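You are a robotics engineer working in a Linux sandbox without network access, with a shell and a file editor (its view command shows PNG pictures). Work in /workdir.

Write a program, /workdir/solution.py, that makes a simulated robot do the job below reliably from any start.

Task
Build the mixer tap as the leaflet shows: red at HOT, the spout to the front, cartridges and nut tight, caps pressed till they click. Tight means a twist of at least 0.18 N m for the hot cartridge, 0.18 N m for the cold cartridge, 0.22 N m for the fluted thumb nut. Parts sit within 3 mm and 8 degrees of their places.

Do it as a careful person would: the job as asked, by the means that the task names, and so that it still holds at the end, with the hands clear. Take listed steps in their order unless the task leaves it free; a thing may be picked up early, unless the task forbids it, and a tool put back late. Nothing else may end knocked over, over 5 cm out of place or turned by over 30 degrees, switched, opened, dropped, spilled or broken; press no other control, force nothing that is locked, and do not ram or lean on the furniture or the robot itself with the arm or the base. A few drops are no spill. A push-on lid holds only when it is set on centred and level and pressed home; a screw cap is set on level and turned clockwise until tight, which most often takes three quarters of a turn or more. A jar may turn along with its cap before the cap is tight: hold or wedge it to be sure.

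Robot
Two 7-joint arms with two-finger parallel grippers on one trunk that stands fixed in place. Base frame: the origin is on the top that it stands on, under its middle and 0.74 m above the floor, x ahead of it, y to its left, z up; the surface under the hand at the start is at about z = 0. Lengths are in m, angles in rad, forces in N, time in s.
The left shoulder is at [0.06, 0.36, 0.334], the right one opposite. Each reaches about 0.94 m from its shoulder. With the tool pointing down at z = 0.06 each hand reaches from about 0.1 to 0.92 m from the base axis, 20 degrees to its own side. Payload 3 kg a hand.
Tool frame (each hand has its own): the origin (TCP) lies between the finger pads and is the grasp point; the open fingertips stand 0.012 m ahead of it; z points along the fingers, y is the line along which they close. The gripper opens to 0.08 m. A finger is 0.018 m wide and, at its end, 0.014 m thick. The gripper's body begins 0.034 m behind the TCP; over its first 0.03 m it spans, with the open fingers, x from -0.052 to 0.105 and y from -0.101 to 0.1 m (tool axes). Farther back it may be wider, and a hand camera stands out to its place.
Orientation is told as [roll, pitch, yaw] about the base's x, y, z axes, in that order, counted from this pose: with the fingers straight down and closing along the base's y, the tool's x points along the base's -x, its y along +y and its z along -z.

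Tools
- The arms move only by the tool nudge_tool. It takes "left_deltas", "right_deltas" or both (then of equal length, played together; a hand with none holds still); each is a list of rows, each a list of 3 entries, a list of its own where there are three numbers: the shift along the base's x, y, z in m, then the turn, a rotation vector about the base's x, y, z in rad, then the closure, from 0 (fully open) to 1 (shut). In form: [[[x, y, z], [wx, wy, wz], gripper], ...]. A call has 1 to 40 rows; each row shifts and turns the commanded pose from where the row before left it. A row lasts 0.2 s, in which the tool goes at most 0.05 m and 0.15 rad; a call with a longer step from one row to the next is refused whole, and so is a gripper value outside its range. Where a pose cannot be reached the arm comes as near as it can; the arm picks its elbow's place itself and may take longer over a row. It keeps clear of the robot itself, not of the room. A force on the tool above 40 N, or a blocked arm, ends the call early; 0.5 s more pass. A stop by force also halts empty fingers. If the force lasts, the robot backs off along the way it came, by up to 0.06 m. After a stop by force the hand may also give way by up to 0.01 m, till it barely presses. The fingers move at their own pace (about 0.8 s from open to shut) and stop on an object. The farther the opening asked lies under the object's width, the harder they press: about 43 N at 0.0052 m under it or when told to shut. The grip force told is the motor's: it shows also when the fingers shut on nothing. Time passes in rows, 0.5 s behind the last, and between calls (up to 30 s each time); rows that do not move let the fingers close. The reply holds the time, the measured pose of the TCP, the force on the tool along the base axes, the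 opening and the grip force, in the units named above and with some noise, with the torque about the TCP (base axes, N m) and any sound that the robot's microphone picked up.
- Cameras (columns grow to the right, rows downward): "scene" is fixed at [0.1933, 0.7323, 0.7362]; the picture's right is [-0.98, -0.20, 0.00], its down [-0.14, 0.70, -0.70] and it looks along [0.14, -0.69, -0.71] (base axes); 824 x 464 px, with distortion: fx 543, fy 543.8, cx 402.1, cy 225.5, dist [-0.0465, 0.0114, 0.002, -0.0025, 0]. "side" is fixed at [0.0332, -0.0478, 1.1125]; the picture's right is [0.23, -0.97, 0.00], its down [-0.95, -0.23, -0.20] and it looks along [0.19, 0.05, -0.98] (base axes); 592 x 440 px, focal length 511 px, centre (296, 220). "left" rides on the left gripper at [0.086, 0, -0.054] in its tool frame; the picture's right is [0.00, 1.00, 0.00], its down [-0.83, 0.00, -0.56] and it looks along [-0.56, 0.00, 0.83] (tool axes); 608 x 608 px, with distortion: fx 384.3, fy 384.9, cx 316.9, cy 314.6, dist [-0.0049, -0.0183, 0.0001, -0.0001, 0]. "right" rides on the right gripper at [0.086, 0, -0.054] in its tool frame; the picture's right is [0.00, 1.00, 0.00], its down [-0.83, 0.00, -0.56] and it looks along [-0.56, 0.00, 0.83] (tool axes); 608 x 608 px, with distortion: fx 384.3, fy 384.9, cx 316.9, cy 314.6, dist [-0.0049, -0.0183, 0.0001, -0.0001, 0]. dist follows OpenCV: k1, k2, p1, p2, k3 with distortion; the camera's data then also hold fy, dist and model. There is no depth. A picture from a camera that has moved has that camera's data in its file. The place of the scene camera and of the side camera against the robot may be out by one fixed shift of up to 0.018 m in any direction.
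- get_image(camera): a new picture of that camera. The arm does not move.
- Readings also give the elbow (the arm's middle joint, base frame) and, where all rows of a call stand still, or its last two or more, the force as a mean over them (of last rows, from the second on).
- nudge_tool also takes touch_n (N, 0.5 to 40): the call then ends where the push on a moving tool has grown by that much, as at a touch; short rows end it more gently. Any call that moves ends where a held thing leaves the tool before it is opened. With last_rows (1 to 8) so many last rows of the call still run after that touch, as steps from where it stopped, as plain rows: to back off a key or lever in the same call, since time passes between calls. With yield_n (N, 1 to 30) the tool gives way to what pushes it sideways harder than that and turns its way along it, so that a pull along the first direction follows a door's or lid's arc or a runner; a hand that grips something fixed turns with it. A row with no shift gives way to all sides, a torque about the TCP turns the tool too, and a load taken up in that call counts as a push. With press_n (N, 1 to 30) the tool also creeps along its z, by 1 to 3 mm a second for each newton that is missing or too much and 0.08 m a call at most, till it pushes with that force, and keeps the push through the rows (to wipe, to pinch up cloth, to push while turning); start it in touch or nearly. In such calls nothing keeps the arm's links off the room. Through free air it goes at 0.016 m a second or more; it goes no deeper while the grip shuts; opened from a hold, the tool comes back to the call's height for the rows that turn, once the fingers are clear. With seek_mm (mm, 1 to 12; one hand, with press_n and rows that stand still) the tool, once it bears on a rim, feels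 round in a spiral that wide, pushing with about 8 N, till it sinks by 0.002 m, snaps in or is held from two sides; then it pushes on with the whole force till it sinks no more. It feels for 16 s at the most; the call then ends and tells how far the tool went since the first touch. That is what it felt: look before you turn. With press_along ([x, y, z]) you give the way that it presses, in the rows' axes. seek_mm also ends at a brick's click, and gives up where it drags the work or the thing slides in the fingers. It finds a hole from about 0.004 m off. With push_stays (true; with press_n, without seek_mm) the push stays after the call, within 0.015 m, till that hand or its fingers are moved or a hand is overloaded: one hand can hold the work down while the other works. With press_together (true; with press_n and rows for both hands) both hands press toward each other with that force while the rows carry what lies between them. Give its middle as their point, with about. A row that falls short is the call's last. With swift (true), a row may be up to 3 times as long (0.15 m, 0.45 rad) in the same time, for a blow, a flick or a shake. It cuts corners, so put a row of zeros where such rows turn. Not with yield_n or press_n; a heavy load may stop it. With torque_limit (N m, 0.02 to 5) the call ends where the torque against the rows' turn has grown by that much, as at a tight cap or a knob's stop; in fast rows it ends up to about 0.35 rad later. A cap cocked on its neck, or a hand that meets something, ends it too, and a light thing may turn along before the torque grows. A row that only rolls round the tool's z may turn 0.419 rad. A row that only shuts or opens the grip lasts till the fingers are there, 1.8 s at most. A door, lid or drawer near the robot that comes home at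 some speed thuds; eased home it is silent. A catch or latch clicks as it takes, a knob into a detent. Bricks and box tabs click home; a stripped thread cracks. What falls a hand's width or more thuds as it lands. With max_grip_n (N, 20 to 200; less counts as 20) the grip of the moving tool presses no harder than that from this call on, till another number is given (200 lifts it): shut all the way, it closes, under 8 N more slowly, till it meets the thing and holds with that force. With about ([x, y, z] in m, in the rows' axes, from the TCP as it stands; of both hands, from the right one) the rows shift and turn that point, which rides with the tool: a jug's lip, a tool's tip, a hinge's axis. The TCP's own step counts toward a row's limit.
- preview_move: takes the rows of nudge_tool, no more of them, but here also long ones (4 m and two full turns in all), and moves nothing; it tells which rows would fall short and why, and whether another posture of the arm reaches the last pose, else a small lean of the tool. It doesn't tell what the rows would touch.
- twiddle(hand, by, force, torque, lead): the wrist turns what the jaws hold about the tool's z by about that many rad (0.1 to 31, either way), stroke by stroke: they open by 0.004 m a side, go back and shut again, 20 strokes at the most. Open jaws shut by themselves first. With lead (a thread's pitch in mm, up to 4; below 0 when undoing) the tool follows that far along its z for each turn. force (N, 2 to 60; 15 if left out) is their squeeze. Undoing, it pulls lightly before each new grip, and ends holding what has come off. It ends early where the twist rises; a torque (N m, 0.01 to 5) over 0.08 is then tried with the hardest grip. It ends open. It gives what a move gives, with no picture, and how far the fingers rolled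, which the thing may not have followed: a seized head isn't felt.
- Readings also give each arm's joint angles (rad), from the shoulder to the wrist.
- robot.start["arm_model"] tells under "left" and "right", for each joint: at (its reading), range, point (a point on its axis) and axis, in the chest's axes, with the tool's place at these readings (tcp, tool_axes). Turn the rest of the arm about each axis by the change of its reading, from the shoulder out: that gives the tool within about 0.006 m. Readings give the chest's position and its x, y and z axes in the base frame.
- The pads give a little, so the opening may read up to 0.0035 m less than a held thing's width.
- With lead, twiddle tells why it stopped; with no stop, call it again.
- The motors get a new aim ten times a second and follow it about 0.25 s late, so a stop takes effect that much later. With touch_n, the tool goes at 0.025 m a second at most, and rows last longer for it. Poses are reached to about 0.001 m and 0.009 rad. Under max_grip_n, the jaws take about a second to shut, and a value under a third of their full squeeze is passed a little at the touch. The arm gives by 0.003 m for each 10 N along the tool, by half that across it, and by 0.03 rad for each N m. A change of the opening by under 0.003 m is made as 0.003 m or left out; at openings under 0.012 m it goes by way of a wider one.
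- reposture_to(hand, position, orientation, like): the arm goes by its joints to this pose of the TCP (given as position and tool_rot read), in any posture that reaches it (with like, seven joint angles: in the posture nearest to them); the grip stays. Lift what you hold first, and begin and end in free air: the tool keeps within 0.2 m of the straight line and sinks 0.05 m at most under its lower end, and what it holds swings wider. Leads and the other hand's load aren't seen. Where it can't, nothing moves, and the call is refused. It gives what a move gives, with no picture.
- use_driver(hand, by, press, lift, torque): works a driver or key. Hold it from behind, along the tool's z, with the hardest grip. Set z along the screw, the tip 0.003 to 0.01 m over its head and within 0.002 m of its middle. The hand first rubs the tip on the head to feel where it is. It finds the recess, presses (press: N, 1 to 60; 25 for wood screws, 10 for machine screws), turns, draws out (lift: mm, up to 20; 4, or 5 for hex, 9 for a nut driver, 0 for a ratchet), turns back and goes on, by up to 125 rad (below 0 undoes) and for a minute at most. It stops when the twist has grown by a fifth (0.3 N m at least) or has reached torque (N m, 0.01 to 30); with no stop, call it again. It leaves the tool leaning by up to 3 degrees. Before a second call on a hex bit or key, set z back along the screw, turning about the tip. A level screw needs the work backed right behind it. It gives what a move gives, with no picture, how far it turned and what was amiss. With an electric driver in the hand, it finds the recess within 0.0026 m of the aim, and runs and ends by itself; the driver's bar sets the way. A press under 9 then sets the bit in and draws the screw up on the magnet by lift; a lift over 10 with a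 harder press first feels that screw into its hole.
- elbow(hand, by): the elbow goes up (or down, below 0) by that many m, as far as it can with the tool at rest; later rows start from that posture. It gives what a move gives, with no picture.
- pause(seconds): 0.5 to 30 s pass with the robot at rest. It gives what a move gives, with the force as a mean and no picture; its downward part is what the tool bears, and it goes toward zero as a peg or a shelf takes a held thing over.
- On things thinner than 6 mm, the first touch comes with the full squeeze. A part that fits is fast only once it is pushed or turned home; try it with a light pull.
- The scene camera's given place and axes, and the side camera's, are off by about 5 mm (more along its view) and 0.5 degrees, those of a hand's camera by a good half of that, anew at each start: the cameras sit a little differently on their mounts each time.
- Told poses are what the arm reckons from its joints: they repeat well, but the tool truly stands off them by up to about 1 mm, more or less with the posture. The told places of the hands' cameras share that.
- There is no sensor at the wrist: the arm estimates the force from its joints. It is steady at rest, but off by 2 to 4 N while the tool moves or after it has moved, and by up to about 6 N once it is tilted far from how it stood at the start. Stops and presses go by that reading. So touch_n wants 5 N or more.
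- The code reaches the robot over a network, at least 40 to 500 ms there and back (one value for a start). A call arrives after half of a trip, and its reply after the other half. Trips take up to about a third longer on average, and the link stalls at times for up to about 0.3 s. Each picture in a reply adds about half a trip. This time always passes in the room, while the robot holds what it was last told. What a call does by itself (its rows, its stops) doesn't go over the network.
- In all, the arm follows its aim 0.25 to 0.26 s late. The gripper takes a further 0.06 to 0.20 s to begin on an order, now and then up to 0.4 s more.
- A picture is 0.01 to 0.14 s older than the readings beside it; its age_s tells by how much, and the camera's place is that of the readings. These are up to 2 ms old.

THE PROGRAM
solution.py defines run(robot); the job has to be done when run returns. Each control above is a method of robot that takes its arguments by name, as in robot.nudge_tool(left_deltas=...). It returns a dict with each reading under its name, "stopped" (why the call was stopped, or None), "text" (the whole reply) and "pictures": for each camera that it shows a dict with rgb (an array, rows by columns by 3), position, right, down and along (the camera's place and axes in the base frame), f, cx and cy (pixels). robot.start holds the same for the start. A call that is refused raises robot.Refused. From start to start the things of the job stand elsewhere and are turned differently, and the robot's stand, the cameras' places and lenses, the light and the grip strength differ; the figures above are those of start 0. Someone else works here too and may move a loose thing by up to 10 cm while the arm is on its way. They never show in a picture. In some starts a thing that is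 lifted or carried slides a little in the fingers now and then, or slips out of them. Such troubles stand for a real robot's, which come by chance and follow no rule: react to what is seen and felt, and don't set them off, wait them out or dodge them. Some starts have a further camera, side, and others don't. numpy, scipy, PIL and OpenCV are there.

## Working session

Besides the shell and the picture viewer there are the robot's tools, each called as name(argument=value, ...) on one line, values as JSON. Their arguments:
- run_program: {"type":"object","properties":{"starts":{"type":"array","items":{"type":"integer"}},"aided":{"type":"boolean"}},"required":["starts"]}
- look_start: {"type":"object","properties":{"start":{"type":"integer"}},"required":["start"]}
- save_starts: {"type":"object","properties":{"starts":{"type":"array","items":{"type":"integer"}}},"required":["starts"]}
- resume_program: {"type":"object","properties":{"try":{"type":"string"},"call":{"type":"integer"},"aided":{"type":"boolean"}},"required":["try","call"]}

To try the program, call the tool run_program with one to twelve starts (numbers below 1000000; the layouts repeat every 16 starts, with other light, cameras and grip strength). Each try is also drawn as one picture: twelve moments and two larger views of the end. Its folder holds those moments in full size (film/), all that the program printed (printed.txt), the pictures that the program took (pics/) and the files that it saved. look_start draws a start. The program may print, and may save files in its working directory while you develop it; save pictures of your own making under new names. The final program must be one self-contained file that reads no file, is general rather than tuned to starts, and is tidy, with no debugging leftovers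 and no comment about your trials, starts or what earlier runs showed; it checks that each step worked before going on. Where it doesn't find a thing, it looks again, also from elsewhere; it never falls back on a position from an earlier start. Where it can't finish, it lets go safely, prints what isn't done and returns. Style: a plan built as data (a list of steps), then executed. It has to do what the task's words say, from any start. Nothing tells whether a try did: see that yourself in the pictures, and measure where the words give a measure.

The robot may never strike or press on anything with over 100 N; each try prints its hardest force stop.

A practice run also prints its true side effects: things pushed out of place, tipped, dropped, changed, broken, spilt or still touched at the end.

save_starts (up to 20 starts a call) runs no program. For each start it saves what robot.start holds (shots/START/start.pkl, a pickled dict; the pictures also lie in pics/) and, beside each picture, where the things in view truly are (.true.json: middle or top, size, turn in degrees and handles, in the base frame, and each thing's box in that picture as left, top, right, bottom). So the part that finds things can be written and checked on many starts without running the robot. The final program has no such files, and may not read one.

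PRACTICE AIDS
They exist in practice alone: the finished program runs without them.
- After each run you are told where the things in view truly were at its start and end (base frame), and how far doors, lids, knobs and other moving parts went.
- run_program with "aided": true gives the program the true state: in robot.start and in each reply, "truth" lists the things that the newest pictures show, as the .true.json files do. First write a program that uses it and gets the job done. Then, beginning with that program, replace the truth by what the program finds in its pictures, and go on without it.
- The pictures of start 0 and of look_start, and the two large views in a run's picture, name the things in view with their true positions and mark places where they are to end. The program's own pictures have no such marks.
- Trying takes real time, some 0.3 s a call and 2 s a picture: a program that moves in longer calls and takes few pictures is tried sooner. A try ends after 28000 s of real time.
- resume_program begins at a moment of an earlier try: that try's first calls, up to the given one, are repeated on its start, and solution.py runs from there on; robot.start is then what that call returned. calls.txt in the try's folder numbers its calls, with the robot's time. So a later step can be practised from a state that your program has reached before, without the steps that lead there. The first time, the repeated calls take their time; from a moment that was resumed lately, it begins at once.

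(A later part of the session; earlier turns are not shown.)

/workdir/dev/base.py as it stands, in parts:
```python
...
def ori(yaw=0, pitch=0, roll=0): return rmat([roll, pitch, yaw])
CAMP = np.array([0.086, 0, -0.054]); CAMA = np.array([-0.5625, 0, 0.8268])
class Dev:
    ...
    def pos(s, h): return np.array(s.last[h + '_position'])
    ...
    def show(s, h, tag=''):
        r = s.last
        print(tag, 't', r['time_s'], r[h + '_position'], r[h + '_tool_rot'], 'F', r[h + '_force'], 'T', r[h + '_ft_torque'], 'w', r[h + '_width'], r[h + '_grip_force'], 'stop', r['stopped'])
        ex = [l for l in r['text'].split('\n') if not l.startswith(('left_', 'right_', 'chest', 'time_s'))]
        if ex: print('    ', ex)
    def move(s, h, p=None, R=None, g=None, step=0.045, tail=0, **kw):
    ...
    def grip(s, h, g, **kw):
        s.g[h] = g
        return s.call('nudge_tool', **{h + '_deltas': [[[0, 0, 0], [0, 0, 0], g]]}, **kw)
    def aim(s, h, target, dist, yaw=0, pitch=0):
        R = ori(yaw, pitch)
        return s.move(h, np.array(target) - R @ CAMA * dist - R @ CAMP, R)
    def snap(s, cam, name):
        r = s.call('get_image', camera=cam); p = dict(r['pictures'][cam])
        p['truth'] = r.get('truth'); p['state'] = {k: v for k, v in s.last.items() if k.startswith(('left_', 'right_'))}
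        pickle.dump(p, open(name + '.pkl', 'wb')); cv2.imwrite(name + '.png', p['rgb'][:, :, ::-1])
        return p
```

View /workdir/tmp/a.png

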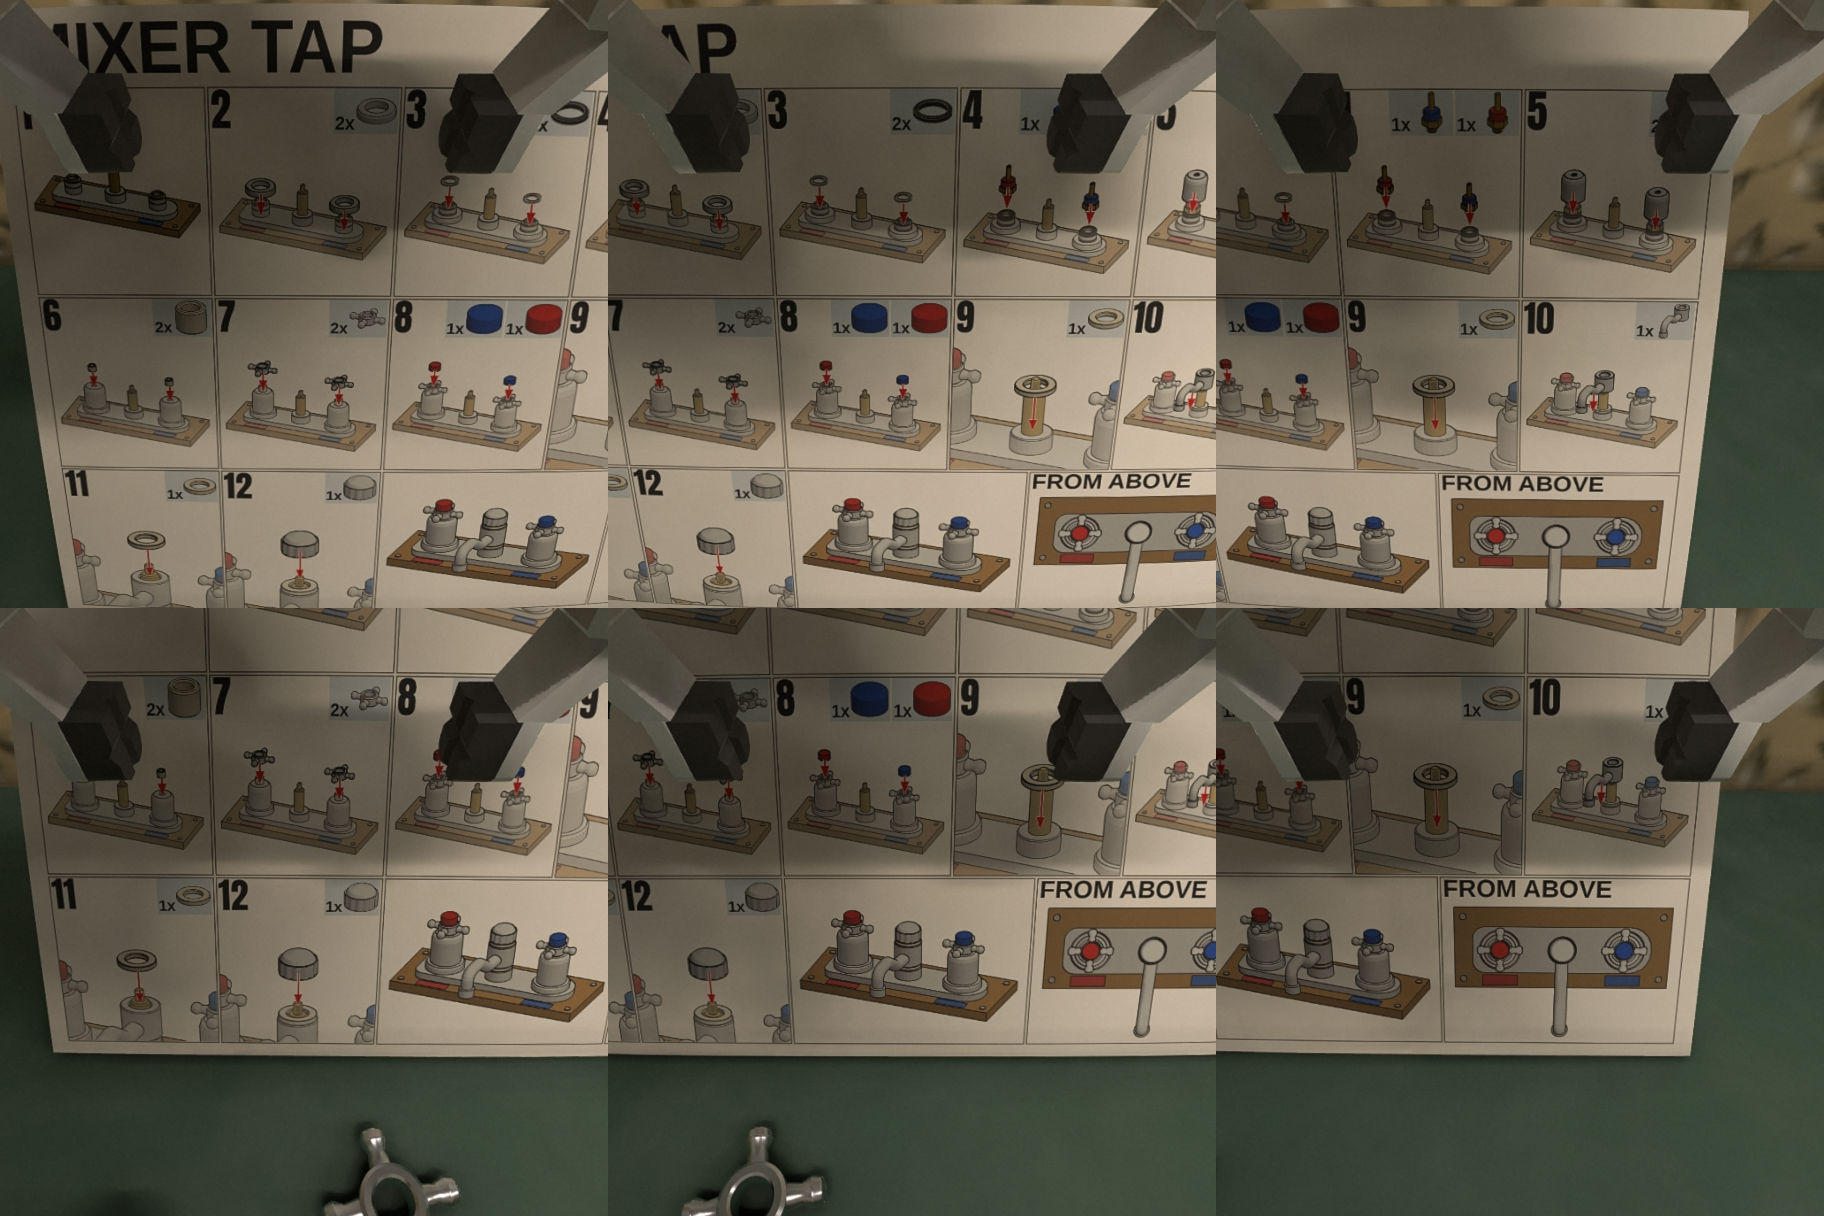

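View /workdir/tmp/b.png

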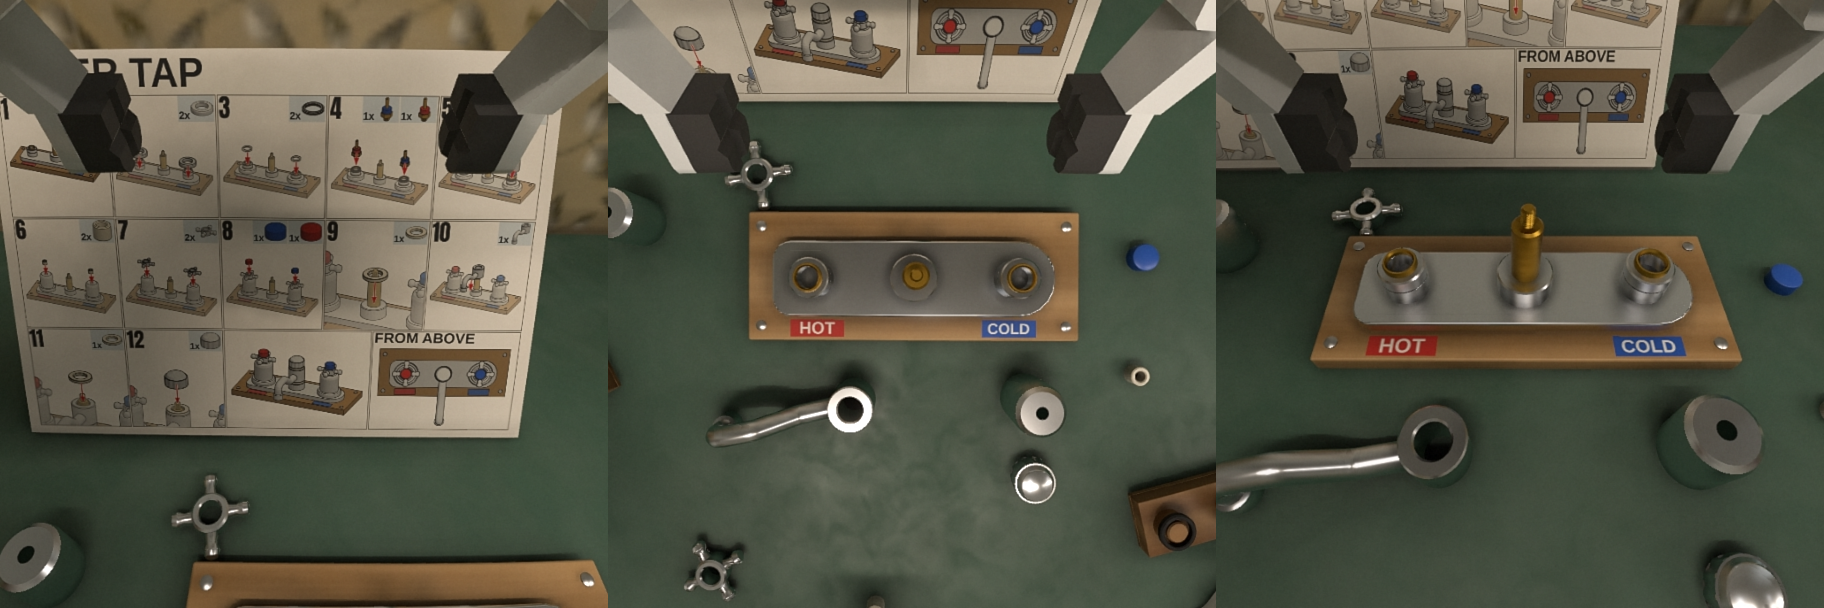

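```bash
cd /workdir; cat > dev/e2.py <<'EOF'
def run(robot):
    d = Dev(robot)
    d.move('right', [0.45, -0.40, 0.35])
    def views(h, name, t, specs):
        for i,(dist,yaw,pitch) in enumerate(specs):
            R = ori(yaw,pitch); p = np.array(t) - R @ CAMA * dist - R @ CAMP
            d.move(h,[*d.pos(h)[:2], max(0.17,d.pos(h)[2])])
            d.move(h,[p[0],p[1],max(0.17,p[2])],R)
            d.move(h,p,R,tail=2); d.show(h,name); d.snap(h,f'{name}{i}')
    h='left'
    views(h,'hot',[0.366,0.07,0.04],[(0.16,0,0),(0.16,0,0.6),(0.16,0,-0.4)])
    views(h,'mid',[0.366,-0.02,0.06],[(0.16,0,0),(0.16,0,0.6),(0.17,0,-0.5)])
    views(h,'rack',[0.264,0.299,0.035],[(0.15,0.49,0),(0.15,0.49,0.6),(0.15,0.49,-0.4)])
    views(h,'bell',[0.419,0.202,0.022],[(0.15,0,0),(0.15,0,0.6),(0.15,0,-0.4)])
    views(h,'flange',[0.416,0.374,0.005],[(0.13,0,0),(0.13,0,0.6),(0.13,0,-0.4)])
    views(h,'cap',[0.46,0.308,0.006],[(0.12,0,0),(0.12,0,-0.4)])
    views(h,'handle',[0.456,0.099,0.007],[(0.16,-0.8,0),(0.15,-0.8,0.6)])
    views(h,'spout',[0.258,0.068,0.023],[(0.17,0.2,0),(0.17,0.2,0.6),(0.17,0.2,-0.4)])
    d.move(h,[0.4,0.4,0.35],ori())
    h='right'
    views(h,'bush',[0.291,-0.217,0.006],[(0.12,0,0),(0.12,0,0.6),(0.12,0,-0.4)])
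    views(h,'nut',[0.21,-0.13,0.01],[(0.14,0,0),(0.15,0,0.6),(0.14,0.8,-0.3)])
EOF
cat dev/base.py dev/e2.py > solution.py
```

```text
(no output)
```

run_program(starts=[0], aided=true)

```text
start 0: the program ran to its end; ended at 149 s after 114 calls; force stops 0; side effects: none; picture: runs/003_start0/film.png
truly, at the start (base frame, m): wide flange middle [0.416, 0.374, 0.005], turned -162.0 degrees; seal ring middle [0.239, 0.346, 0.027], turned -62.0 degrees; bell shroud middle [0.419, 0.202, 0.022], turned -146.0 degrees; spindle bush middle [0.091, 0.0, 0.006], turned 59.0 degrees; cross handle middle [0.122, 0.138, 0.007], turned 32.0 degrees; slip ring middle [0.289, 0.251, 0.027], turned -62.0 degrees; wide flange middle [0.325, -0.433, 0.005], turned 21.0 degrees; seal ring middle [0.17, -0.241, 0.027], turned -76.0 degrees; bell shroud middle [0.27, -0.125, 0.022], turned -177.0 degrees; spindle bush middle [0.291, -0.217, 0.006], turned -59.0 degrees; cross handle middle [0.456, 0.099, 0.007], turned -169.0 degrees; slip ring middle [0.196, -0.346, 0.027], turned -76.0 degrees; swivel spout middle [0.258, 0.068, 0.023], turned -168.0 degrees; hot cartridge middle [0.264, 0.299, 0.034], turned -62.0 degrees; index cap middle [0.46, 0.308, 0.006], turned -88.0 degrees; cold cartridge middle [0.183, -0.293, 0.034], turned -76.0 degrees
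truly, at the end (base frame, m): wide flange middle [0.416, 0.374, 0.005], turned -162.0 degrees; seal ring middle [0.239, 0.346, 0.027], turned -62.0 degrees; bell shroud middle [0.419, 0.202, 0.022], turned -146.0 degrees; spindle bush middle [0.091, 0.0, 0.006], turned 59.0 degrees; cross handle middle [0.122, 0.138, 0.007], turned 32.0 degrees; slip ring middle [0.289, 0.251, 0.027], turned -62.0 degrees; wide flange middle [0.325, -0.433, 0.005], turned 21.0 degrees; seal ring middle [0.17, -0.241, 0.027], turned -76.0 degrees; bell shroud middle [0.27, -0.125, 0.022], turned -177.0 degrees; spindle bush middle [0.291, -0.217, 0.006], turned -59.0 degrees; cross handle middle [0.456, 0.099, 0.007], turned -169.0 degrees; slip ring middle [0.196, -0.346, 0.027], turned -76.0 degrees; swivel spout middle [0.258, 0.068, 0.023], turned -168.0 degrees; hot cartridge middle [0.264, 0.299, 0.034], turned -62.0 degrees; index cap middle [0.46, 0.308, 0.006], turned -88.0 degrees; cold cartridge middle [0.183, -0.293, 0.034], turned -76.0 degrees
]"]
handle t 91.6 [0.4535, 0.1022, 0.0842] [-0.002, -0.004, -0.799] F [0.6, 1.3, 0.5] T [-0.26, 0.11, -0.02] w 0.0801 0.2 stop None
     ["left joints allow a turn about the tool's z of: [3.142, -3.142]"]
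handle t 96.6 [0.4834, 0.0704, 0.0631] [-0.002, 0.604, -0.797] F [0.9, -0.3, 1.0] T [-0.23, -0.06, -0.03] w 0.0801 0.0 stop None
     ["left joints allow a turn about the tool's z of: [3.316, -2.967]"]
spout t 102.2 [0.2482, 0.0664, 0.1085] [0.003, 0.003, 0.196] F [0.7, 0.4, 0.2] T [-0.11, 0.09, -0.01] w 0.0801 0.1 stop None
     ["left joints allow a turn about the tool's z of: [4.538, -1.745]"]
spout t 106.9 [0.2981, 0.0763, 0.0993] [-0.005, 0.594, 0.196] F [0.9, -0.9, -0.2] T [-0.16, 0.28, -0.05] w 0.0801 0.0 stop None
     ["left joints allow a turn about the tool's z of: [3.84, -1.92]"]
spout t 112.7 [0.2164, 0.0586, 0.0985] [0.01, -0.4, 0.192] F [0.0, 1.2, 0.9] T [-0.17, 0.12, 0.14] w 0.0801 0.1 stop None
     ["left joints allow a turn about the tool's z of: [4.363, 0.0]"]
bush t 123.8 [0.3089, -0.2173, 0.0517] [0.002, 0.0, 0.002] F [-2.1, 1.3, -0.6] T [0.05, -0.25, 0.11] w 0.0801 0.0 stop None
     ["right joints allow a turn about the tool's z of: [2.443, -3.142]"]
bush t 129.1 [0.3319, -0.2174, 0.0327] [-0.002, 0.601, -0.005] F [-2.5, 1.6, -2.5] T [-0.13, -0.05, 0.17] w 0.0801 0.0 stop None
     ["right joints allow a turn about the tool's z of: [2.618, -3.665]"]
bush t 134.5 [0.3023, -0.2163, 0.1636] [0.002, -0.14, -0.003] F [-0.9, -0.6, 0.0] T [0.1, -0.03, 0.14] w 0.0801 0.1 stop None
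     ['right hand out of reach, approached as far as the arm can: row 1 (row 1: joint 2, 4 at its end (1 is at the shoulder); short by 0.033 m and 0.07 rad)', "right joints allow a turn about the tool's z of: [2.269, -3.316]"]
nut t 138.8 [0.2179, -0.1303, 0.0717] [0.005, 0.004, 0.002] F [-2.8, 0.3, -0.8] T [-0.05, -0.25, 0.27] w 0.0801 0.1 stop None
     ["right joints allow a turn about the tool's z of: [1.92, -3.665]"]
nut t 143.9 [0.251, -0.1303, 0.0674] [-0.001, 0.604, -0.002] F [-2.2, 1.6, -0.9] T [-0.09, -0.33, 0.19] w 0.0801 0.0 stop None
     ["right joints allow a turn about the tool's z of: [0.0, -3.665]"]
nut t 148.7 [0.2159, -0.1346, 0.1661] [0.072, -0.066, 0.594] F [-1.6, 0.3, -2.3] T [0.08, -0.3, 0.16] w 0.0801 0.1 stop None
     ['right hand out of reach, approached as far as the arm can: row 1 (row 1: joint 2, 4 at its end (1 is at the shoulder); short by 0.03 m and 0.087 rad)', "right joints allow a turn about the tool's z of: [2.618, -2.967]"]
```

View /workdir/runs/002_start0/film.png

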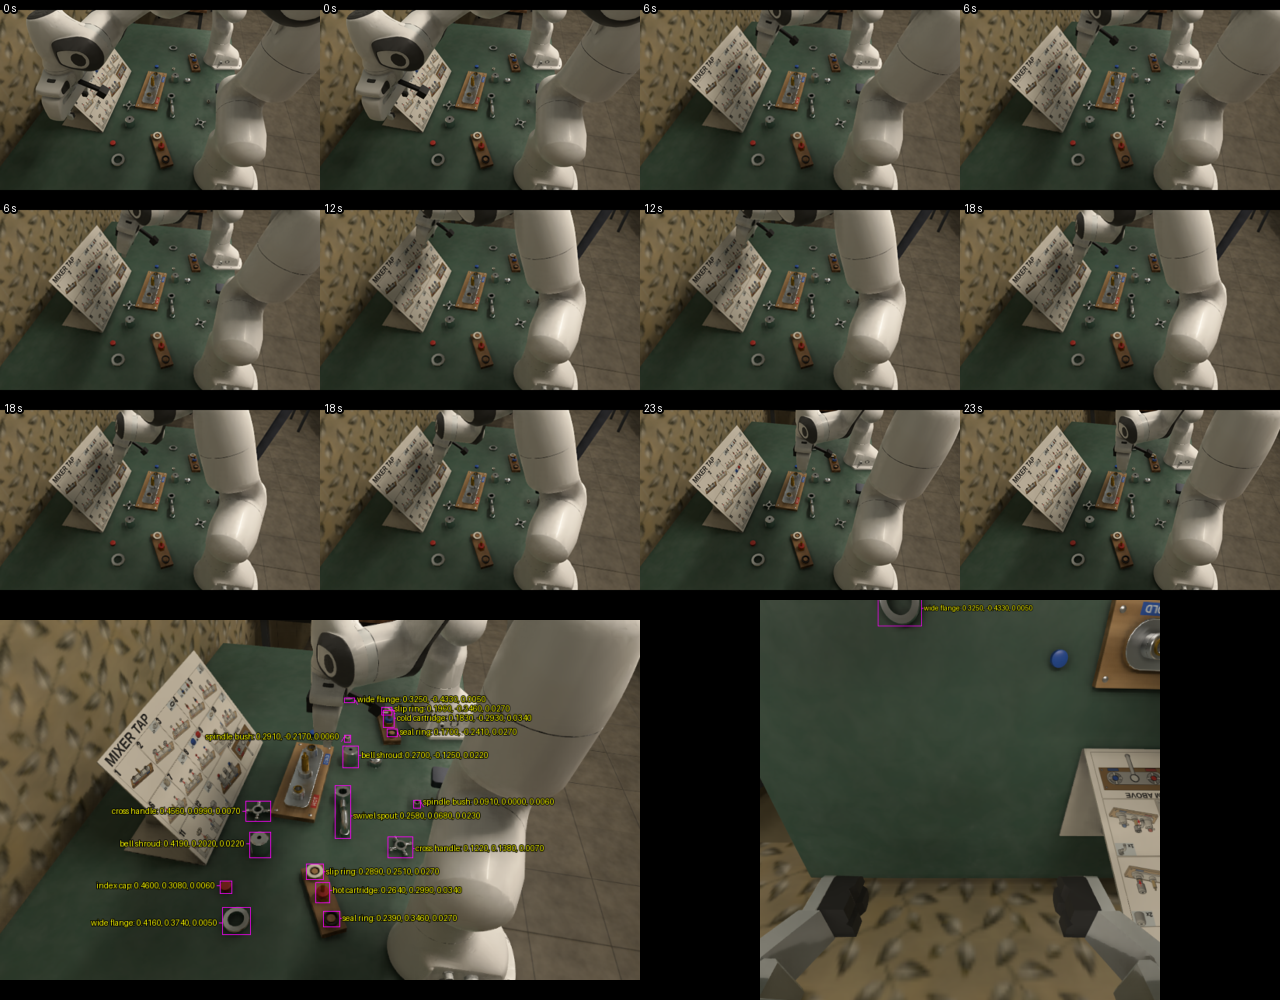

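```bash
cd /workdir; cat > dev/mont.py <<'EOF'
import sys, cv2, numpy as np
def mont(files, out, cols=3, crop=None, scale=1.0, rot=True, gamma=0.75):
    ims=[]
    for f in files:
        im=cv2.imread(f) if isinstance(f,str) else f
        if crop: im=im[crop[1]:crop[3],crop[0]:crop[2]]
        if rot: im=im[::-1,::-1]
        im=(255*(im/255.)**gamma).astype(np.uint8)
        if scale!=1: im=cv2.resize(im,None,fx=scale,fy=scale,interpolation=cv2.INTER_CUBIC if scale>1 else cv2.INTER_AREA)
        im=np.ascontiguousarray(im)
        if isinstance(f,str): cv2.putText(im,f.split('/')[-1][:-4],(3,14),0,0.5,(0,255,255),1)
        ims.append(im)
    h=max(i.shape[0] for i in ims); w=max(i.shape[1] for i in ims)
    rows=(len(ims)+cols-1)//cols
    M=np.zeros((rows*h,cols*w,3),np.uint8)
    for i,im in enumerate(ims): M[(i//cols)*h:(i//cols)*h+im.shape[0],(i%cols)*w:(i%cols)*w+im.shape[1]]=im
    cv2.imwrite(out,M)
EOF
python3 -c "
import sys; sys.path.insert(0,'dev')
from mont import mont
r='runs/003_start0/'
mont([r+f'{n}{i}.png' for n in ('hot','mid') for i in range(3)],'tmp/a.png',3,(167,165,467,465),2)
mont([r+f'{n}{i}.png' for n in ('rack','spout') for i in range(3)],'tmp/b.png',3,(87,85,547,545),1.3)
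mont([r+f'{n}.png' for n in 'bell0 bell1 bell2 flange0 flange1 flange2 cap0 cap1 handle0 handle1 bush0 bush1 nut0 nut1'.split()],'tmp/c.png',5,(207,205,427,425),1.7)
"
```

```text
(no output)
```

View /workdir/tmp/a.png

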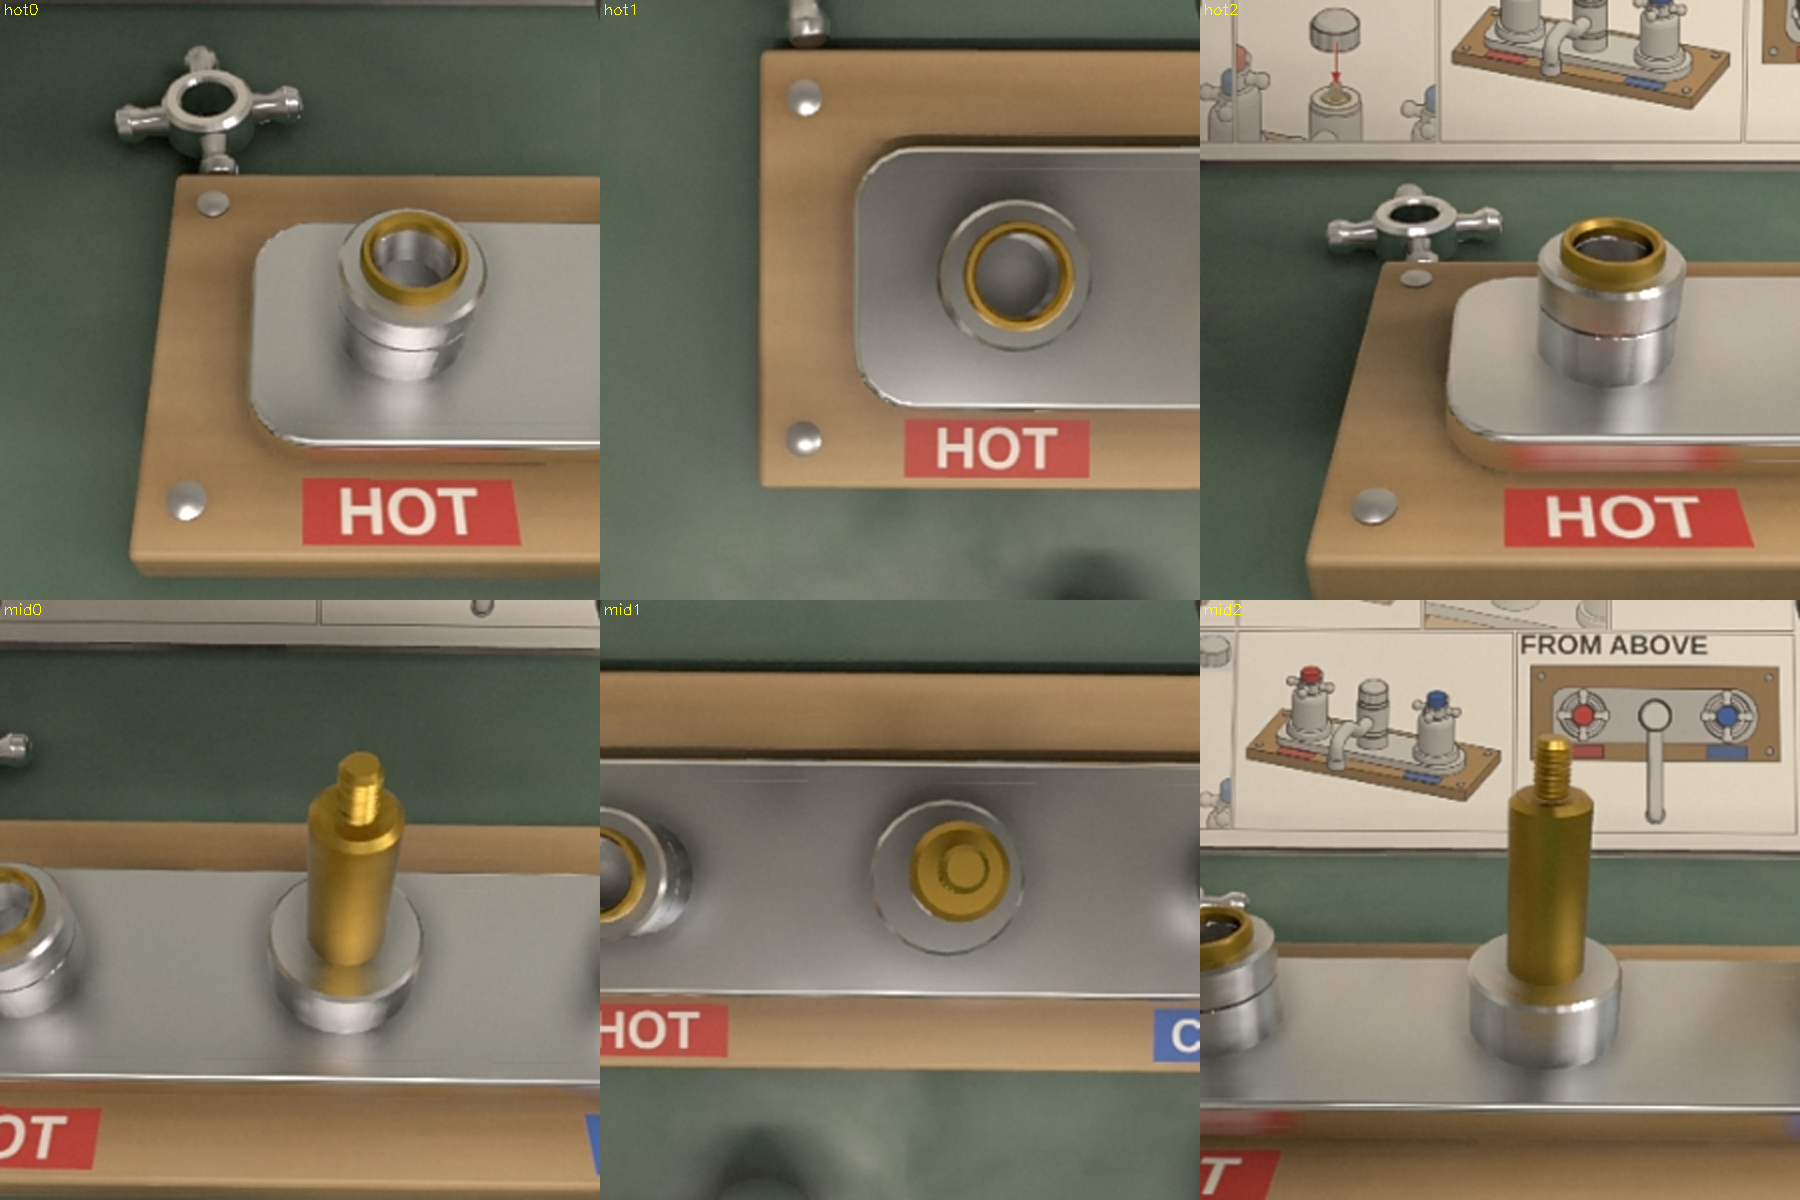

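View /workdir/tmp/b.png

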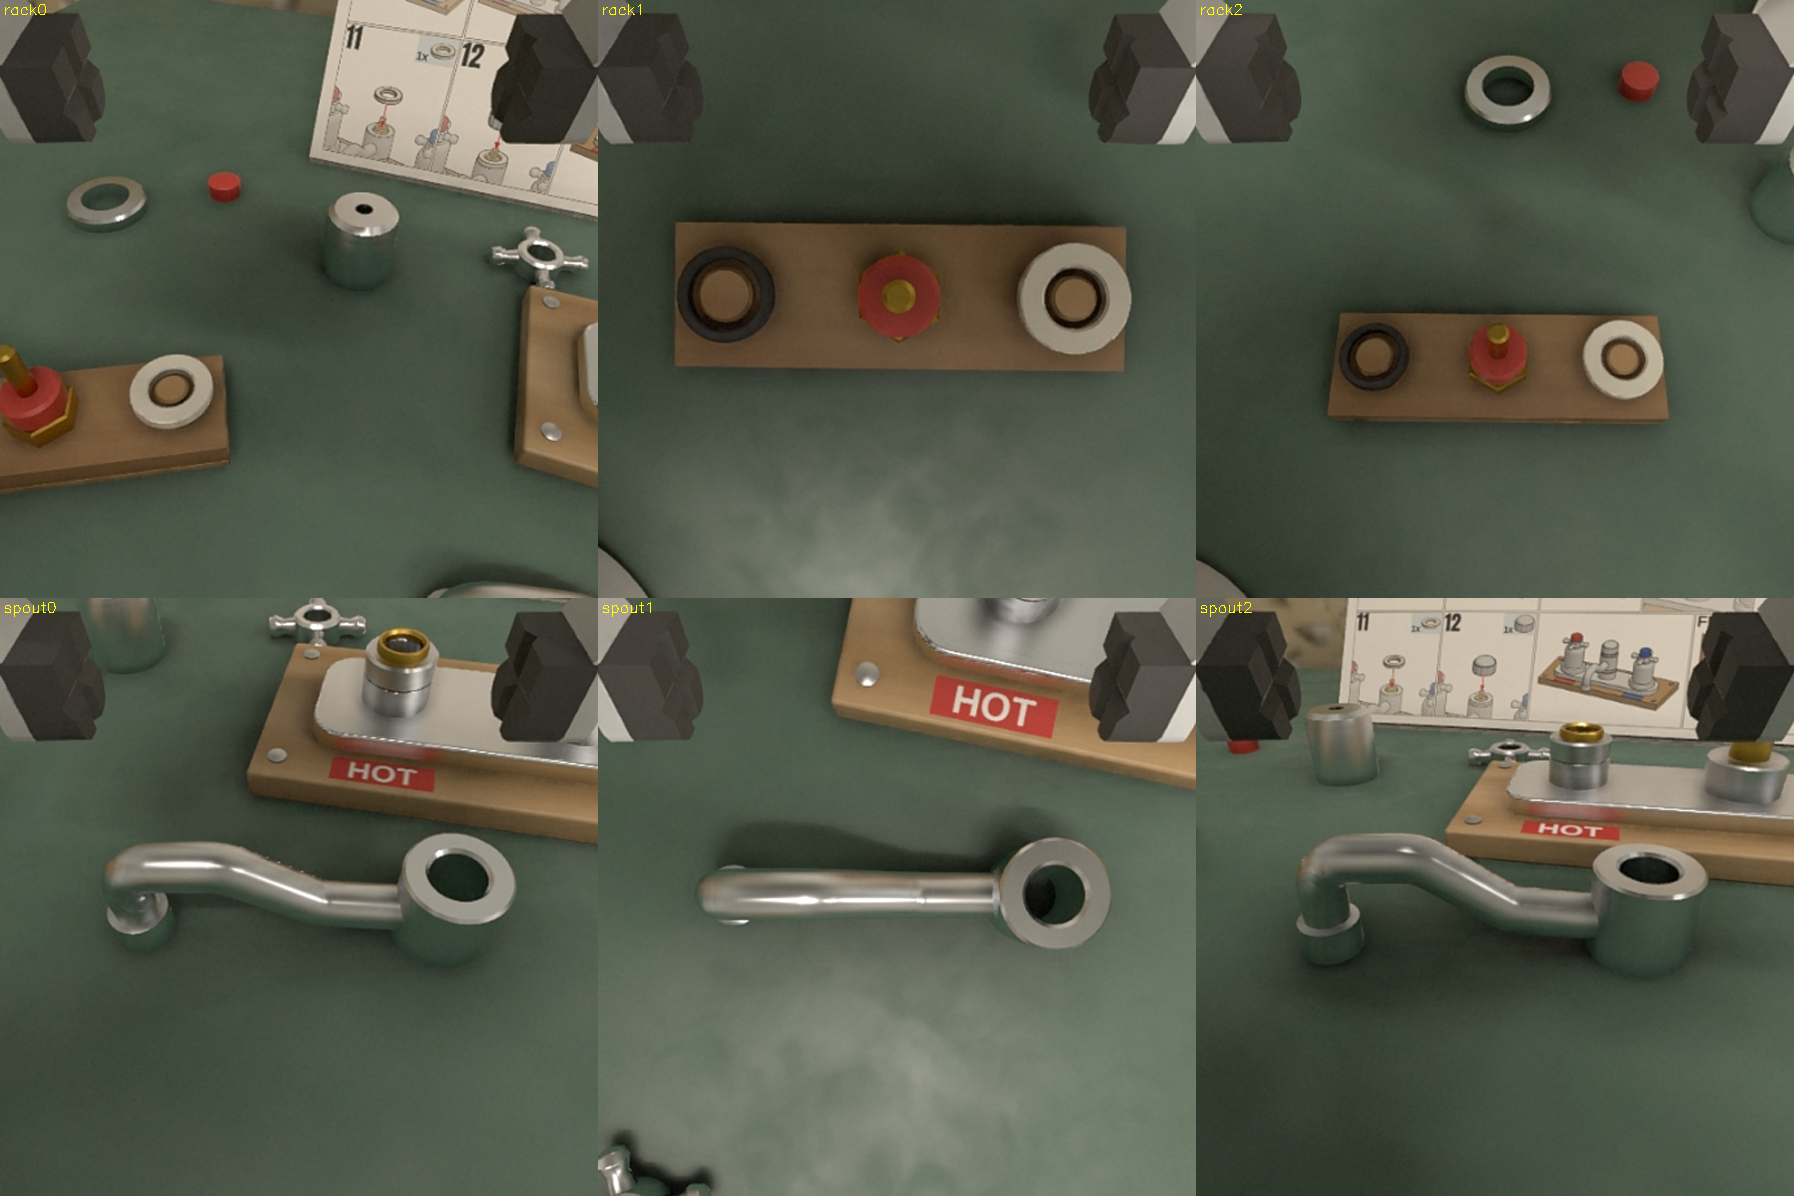

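View /workdir/tmp/c.png

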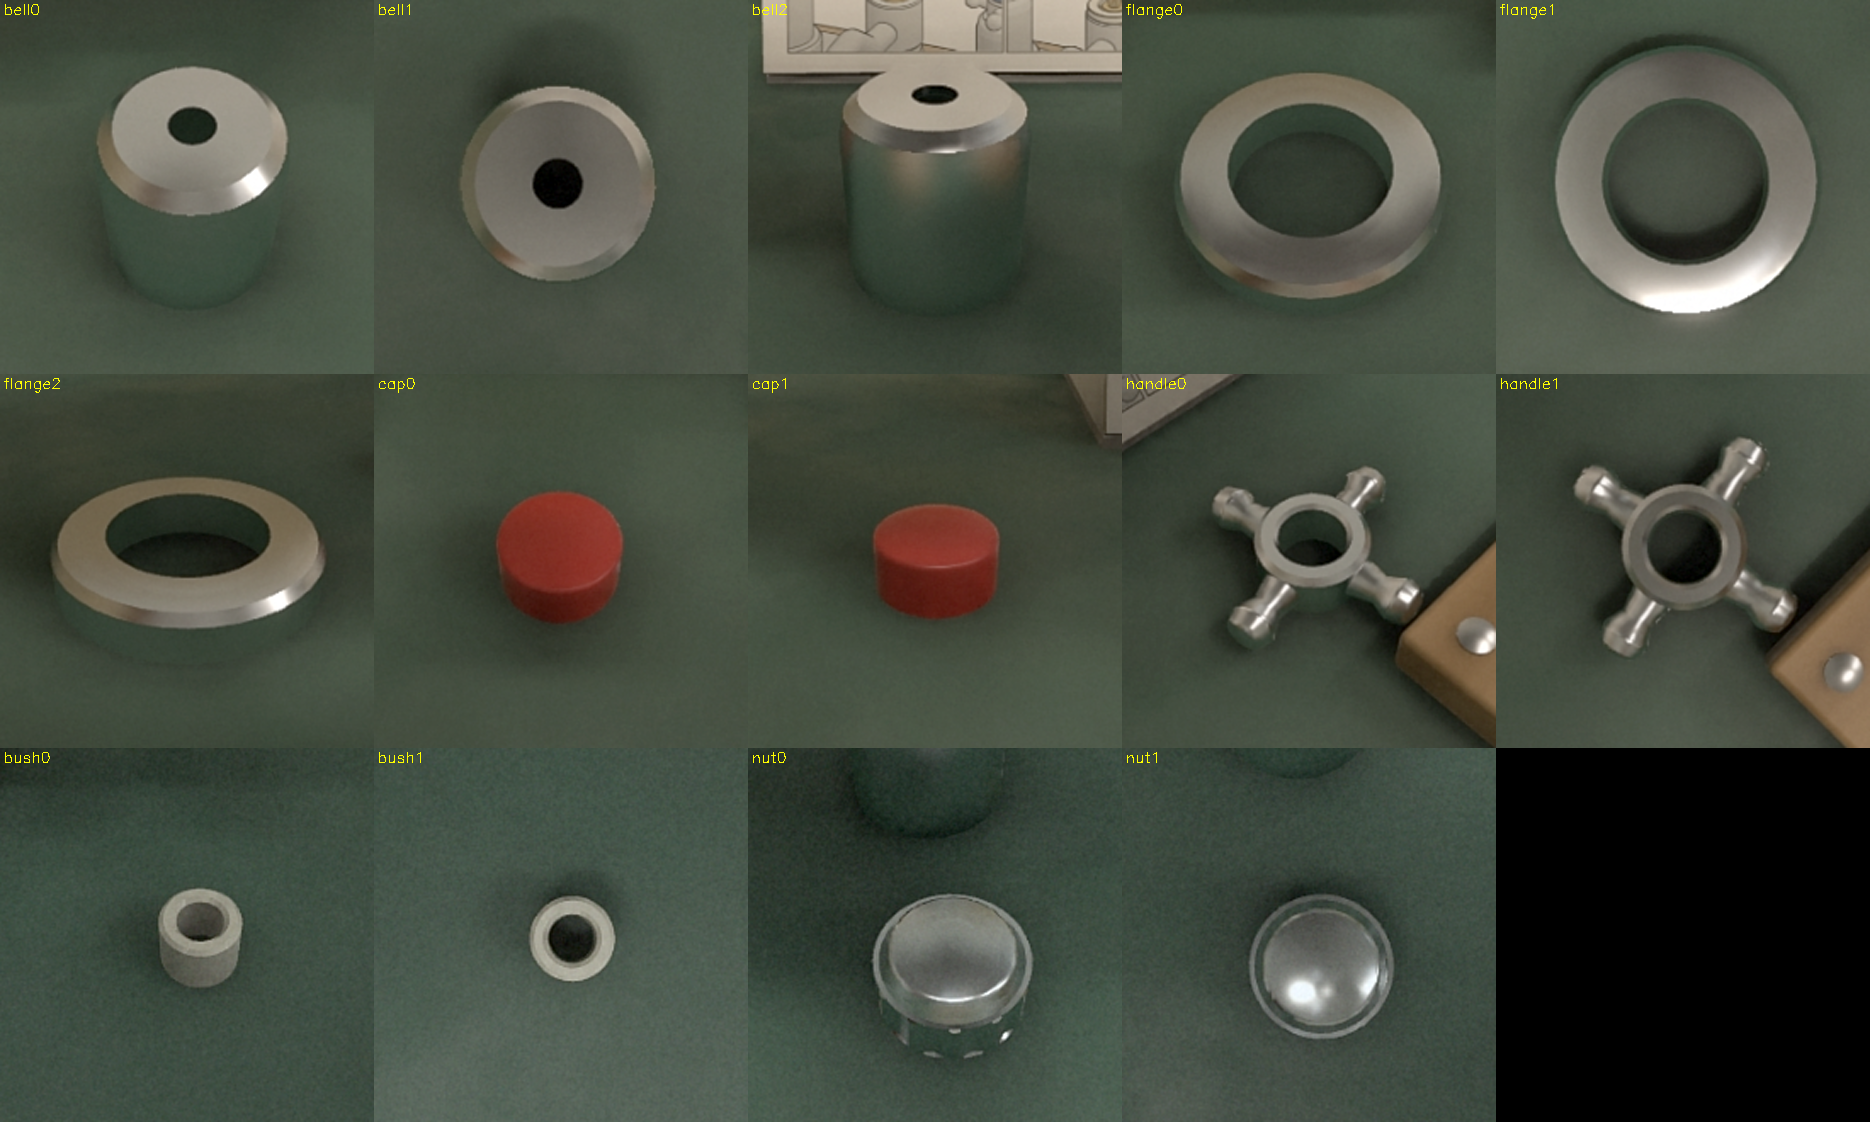

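```bash
cd /workdir; cat > dev/e3.py <<'EOF'
def run(robot):
    d = Dev(robot)
    d.move('right', [0.45, -0.45, 0.35])
    for h,yaws in (('left',(-1.6,-0.8,0,0.8,1.6,2.4)),('right',(-2.4,-1.6,-0.8,0,0.8,1.6))):
        for nm,p in (('A',[0.366,-0.02,0.2]),('B',[0.366,-0.02,0.135]),('C',[0.366,0.07,0.12])):
            for i,y in enumerate(yaws):
                d.move(h,p,ori(y),tail=2); d.show(h,nm); print(d.last[h+'_joint angles']); d.snap(h,f'{h}{nm}{i}')
            yaws=yaws[::-1]
        d.move(h,[0.366,0.07,0.25],ori(0))
        if h=='left': d.move(h,[0.4,0.45,0.35],ori(0))
    # gripper shape
    d.move('right',[0.40,-0.15,0.14],ori(0))
    d.aim('left',[0.40,-0.15,0.2],0.42,-1.57,-0.85); d.show('left'); 
    for i,y in enumerate((0,0.785,1.57,-1.57)):
        d.move('right',[0.40,-0.15,0.14],ori(y),tail=2); d.snap('left',f'grip{i}')
    d.grip('right',1); d.snap('left','grip4'); d.snap('right','shut'); d.show('right')
EOF
cat dev/base.py dev/e3.py > solution.py
```

```text
(no output)
```

run_program(starts=[0])

```text
start 0: the program ran to its end; ended at 127 s after 89 calls; force stops 0; side effects: none; picture: runs/004_start0/film.png
truly, at the start (base frame, m): wide flange middle [0.416, 0.374, 0.005], turned -162.0 degrees; seal ring middle [0.239, 0.346, 0.027], turned -62.0 degrees; bell shroud middle [0.419, 0.202, 0.022], turned -146.0 degrees; spindle bush middle [0.091, 0.0, 0.006], turned 59.0 degrees; cross handle middle [0.122, 0.138, 0.007], turned 32.0 degrees; slip ring middle [0.289, 0.251, 0.027], turned -62.0 degrees; wide flange middle [0.325, -0.433, 0.005], turned 21.0 degrees; seal ring middle [0.17, -0.241, 0.027], turned -76.0 degrees; bell shroud middle [0.27, -0.125, 0.022], turned -177.0 degrees; spindle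 bush middle [0.291, -0.217, 0.006], turned -59.0 degrees; cross handle middle [0.456, 0.099, 0.007], turned -169.0 degrees; slip ring middle [0.196, -0.346, 0.027], turned -76.0 degrees; swivel spout middle [0.258, 0.068, 0.023], turned -168.0 degrees; hot cartridge middle [0.264, 0.299, 0.034], turned -62.0 degrees; index cap middle [0.46, 0.308, 0.006], turned -88.0 degrees; cold cartridge middle [0.183, -0.293, 0.034], turned -76.0 degrees
truly, at the end (base frame, m): wide flange middle [0.416, 0.374, 0.005], turned -162.0 degrees; seal ring middle [0.239, 0.346, 0.027], turned -62.0 degrees; bell shroud middle [0.419, 0.202, 0.022], turned -146.0 degrees; spindle bush middle [0.091, 0.0, 0.006], turned 59.0 degrees; cross handle middle [0.122, 0.138, 0.007], turned 32.0 degrees; slip ring middle [0.289, 0.251, 0.027], turned -62.0 degrees; wide flange middle [0.325, -0.433, 0.005], turned 21.0 degrees; seal ring middle [0.17, -0.241, 0.027], turned -76.0 degrees; bell shroud middle [0.27, -0.125, 0.022], turned -177.0 degrees; spindle bush middle [0.291, -0.217, 0.006], turned -59.0 degrees; cross handle middle [0.456, 0.099, 0.007], turned -169.0 degrees; slip ring middle [0.196, -0.346, 0.027], turned -76.0 degrees; swivel spout middle [0.258, 0.068, 0.023], turned -168.0 degrees; hot cartridge middle [0.264, 0.299, 0.034], turned -62.0 degrees; index cap middle [0.46, 0.308, 0.006], turned -88.0 degrees; cold cartridge middle [0.183, -0.293, 0.034], turned -76.0 degrees
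rn about the tool's z of: [0.349, -5.934]"]
[-0.798, -0.949, 1.682, 2.44, 1.213, 1.045, 1.632]
B t 88.0 [0.3661, -0.02, 0.1348] [-0.002, 0.004, -2.051] F [-2.0, -1.2, -0.7] T [0.08, -0.16, 0.16] w 0.0801 0.0 stop None
     ["right hand out of reach, approached as far as the arm can: row 4 (row 4: the arm would meet the robot's body; short by 0.0 m and 0.087 rad)", "right joints allow a turn about the tool's z of: [0.0, -6.283]"]
[-0.791, -1.011, 1.67, 2.436, 1.253, 1.094, 2.072]
C t 89.3 [0.3661, -0.0201, 0.1347] [-0.002, 0.004, -2.049] F [-2.1, -1.3, -0.6] T [0.09, -0.17, 0.17] w 0.0801 0.0 stop None
     ["right hand out of reach, approached as far as the arm can: row 1 (row 1: the arm would meet the robot's body; short by 0.03 m and 0.122 rad)", "right joints allow a turn about the tool's z of: [0.0, -6.283]"]
[-0.791, -1.009, 1.67, 2.436, 1.253, 1.094, 2.07]
C t 91.5 [0.3659, 0.07, 0.1199] [-0.005, -0.004, -1.6] F [-2.5, 0.1, -1.5] T [0.03, -0.25, 0.13] w 0.0801 0.3 stop None
     ["right joints allow a turn about the tool's z of: [0.0, -6.109]"]
[-0.93, -0.932, 1.854, 2.206, 1.145, 1.012, 1.826]
C t 94.1 [0.3665, 0.07, 0.1203] [-0.002, -0.002, -0.803] F [-2.4, -0.6, -1.1] T [0.19, -0.26, -0.04] w 0.0801 0.1 stop None
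     ["right joints allow a turn about the tool's z of: [0.873, -5.236]"]
[-0.97, -0.826, 1.913, 2.217, 1.052, 0.922, 1.072]
C t 96.8 [0.3662, 0.0704, 0.1198] [0.003, 0.003, 0.001] F [-0.8, 0.5, 0.2] T [-0.16, 0.02, 0.08] w 0.0801 0.0 stop None
     ["right joints allow a turn about the tool's z of: [1.745, -4.363]"]
[-1.033, -0.71, 1.995, 2.232, 0.948, 0.829, 0.319]
C t 99.4 [0.3659, 0.0691, 0.1195] [0.002, -0.003, 0.803] F [-1.6, 1.2, -0.9] T [-0.11, -0.03, 0.09] w 0.0801 0.0 stop None
     ["right joints allow a turn about the tool's z of: [2.443, -3.665]"]
[-1.112, -0.604, 2.087, 2.253, 0.822, 0.74, -0.408]
C t 102.2 [0.3656, 0.0705, 0.12] [0.0, -0.002, 1.601] F [-1.0, -1.3, -1.0] T [0.13, -0.06, 0.13] w 0.0801 0.0 stop None
     ["right joints allow a turn about the tool's z of: [3.316, -2.793]"]
[-1.216, -0.513, 2.199, 2.264, 0.686, 0.677, -1.119]
 t 111.5 [0.4002, 0.1694, 0.2802] [0.002, -0.852, -1.574] F [-0.6, 0.4, -1.4] T [-0.33, -0.03, 0.09] w 0.0801 0.0 stop None
     ["left joints allow a turn about the tool's z of: [1.396, -4.189]"]
 t 126.3 [0.4002, -0.1498, 0.1398] [0.005, 0.002, -1.567] F [-1.6, -0.3, -0.6] T [0.0, -0.11, 0.14] w 0.0 33.4 stop None
     ["right joints allow a turn about the tool's z of: [0.698, -5.585]"]
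```

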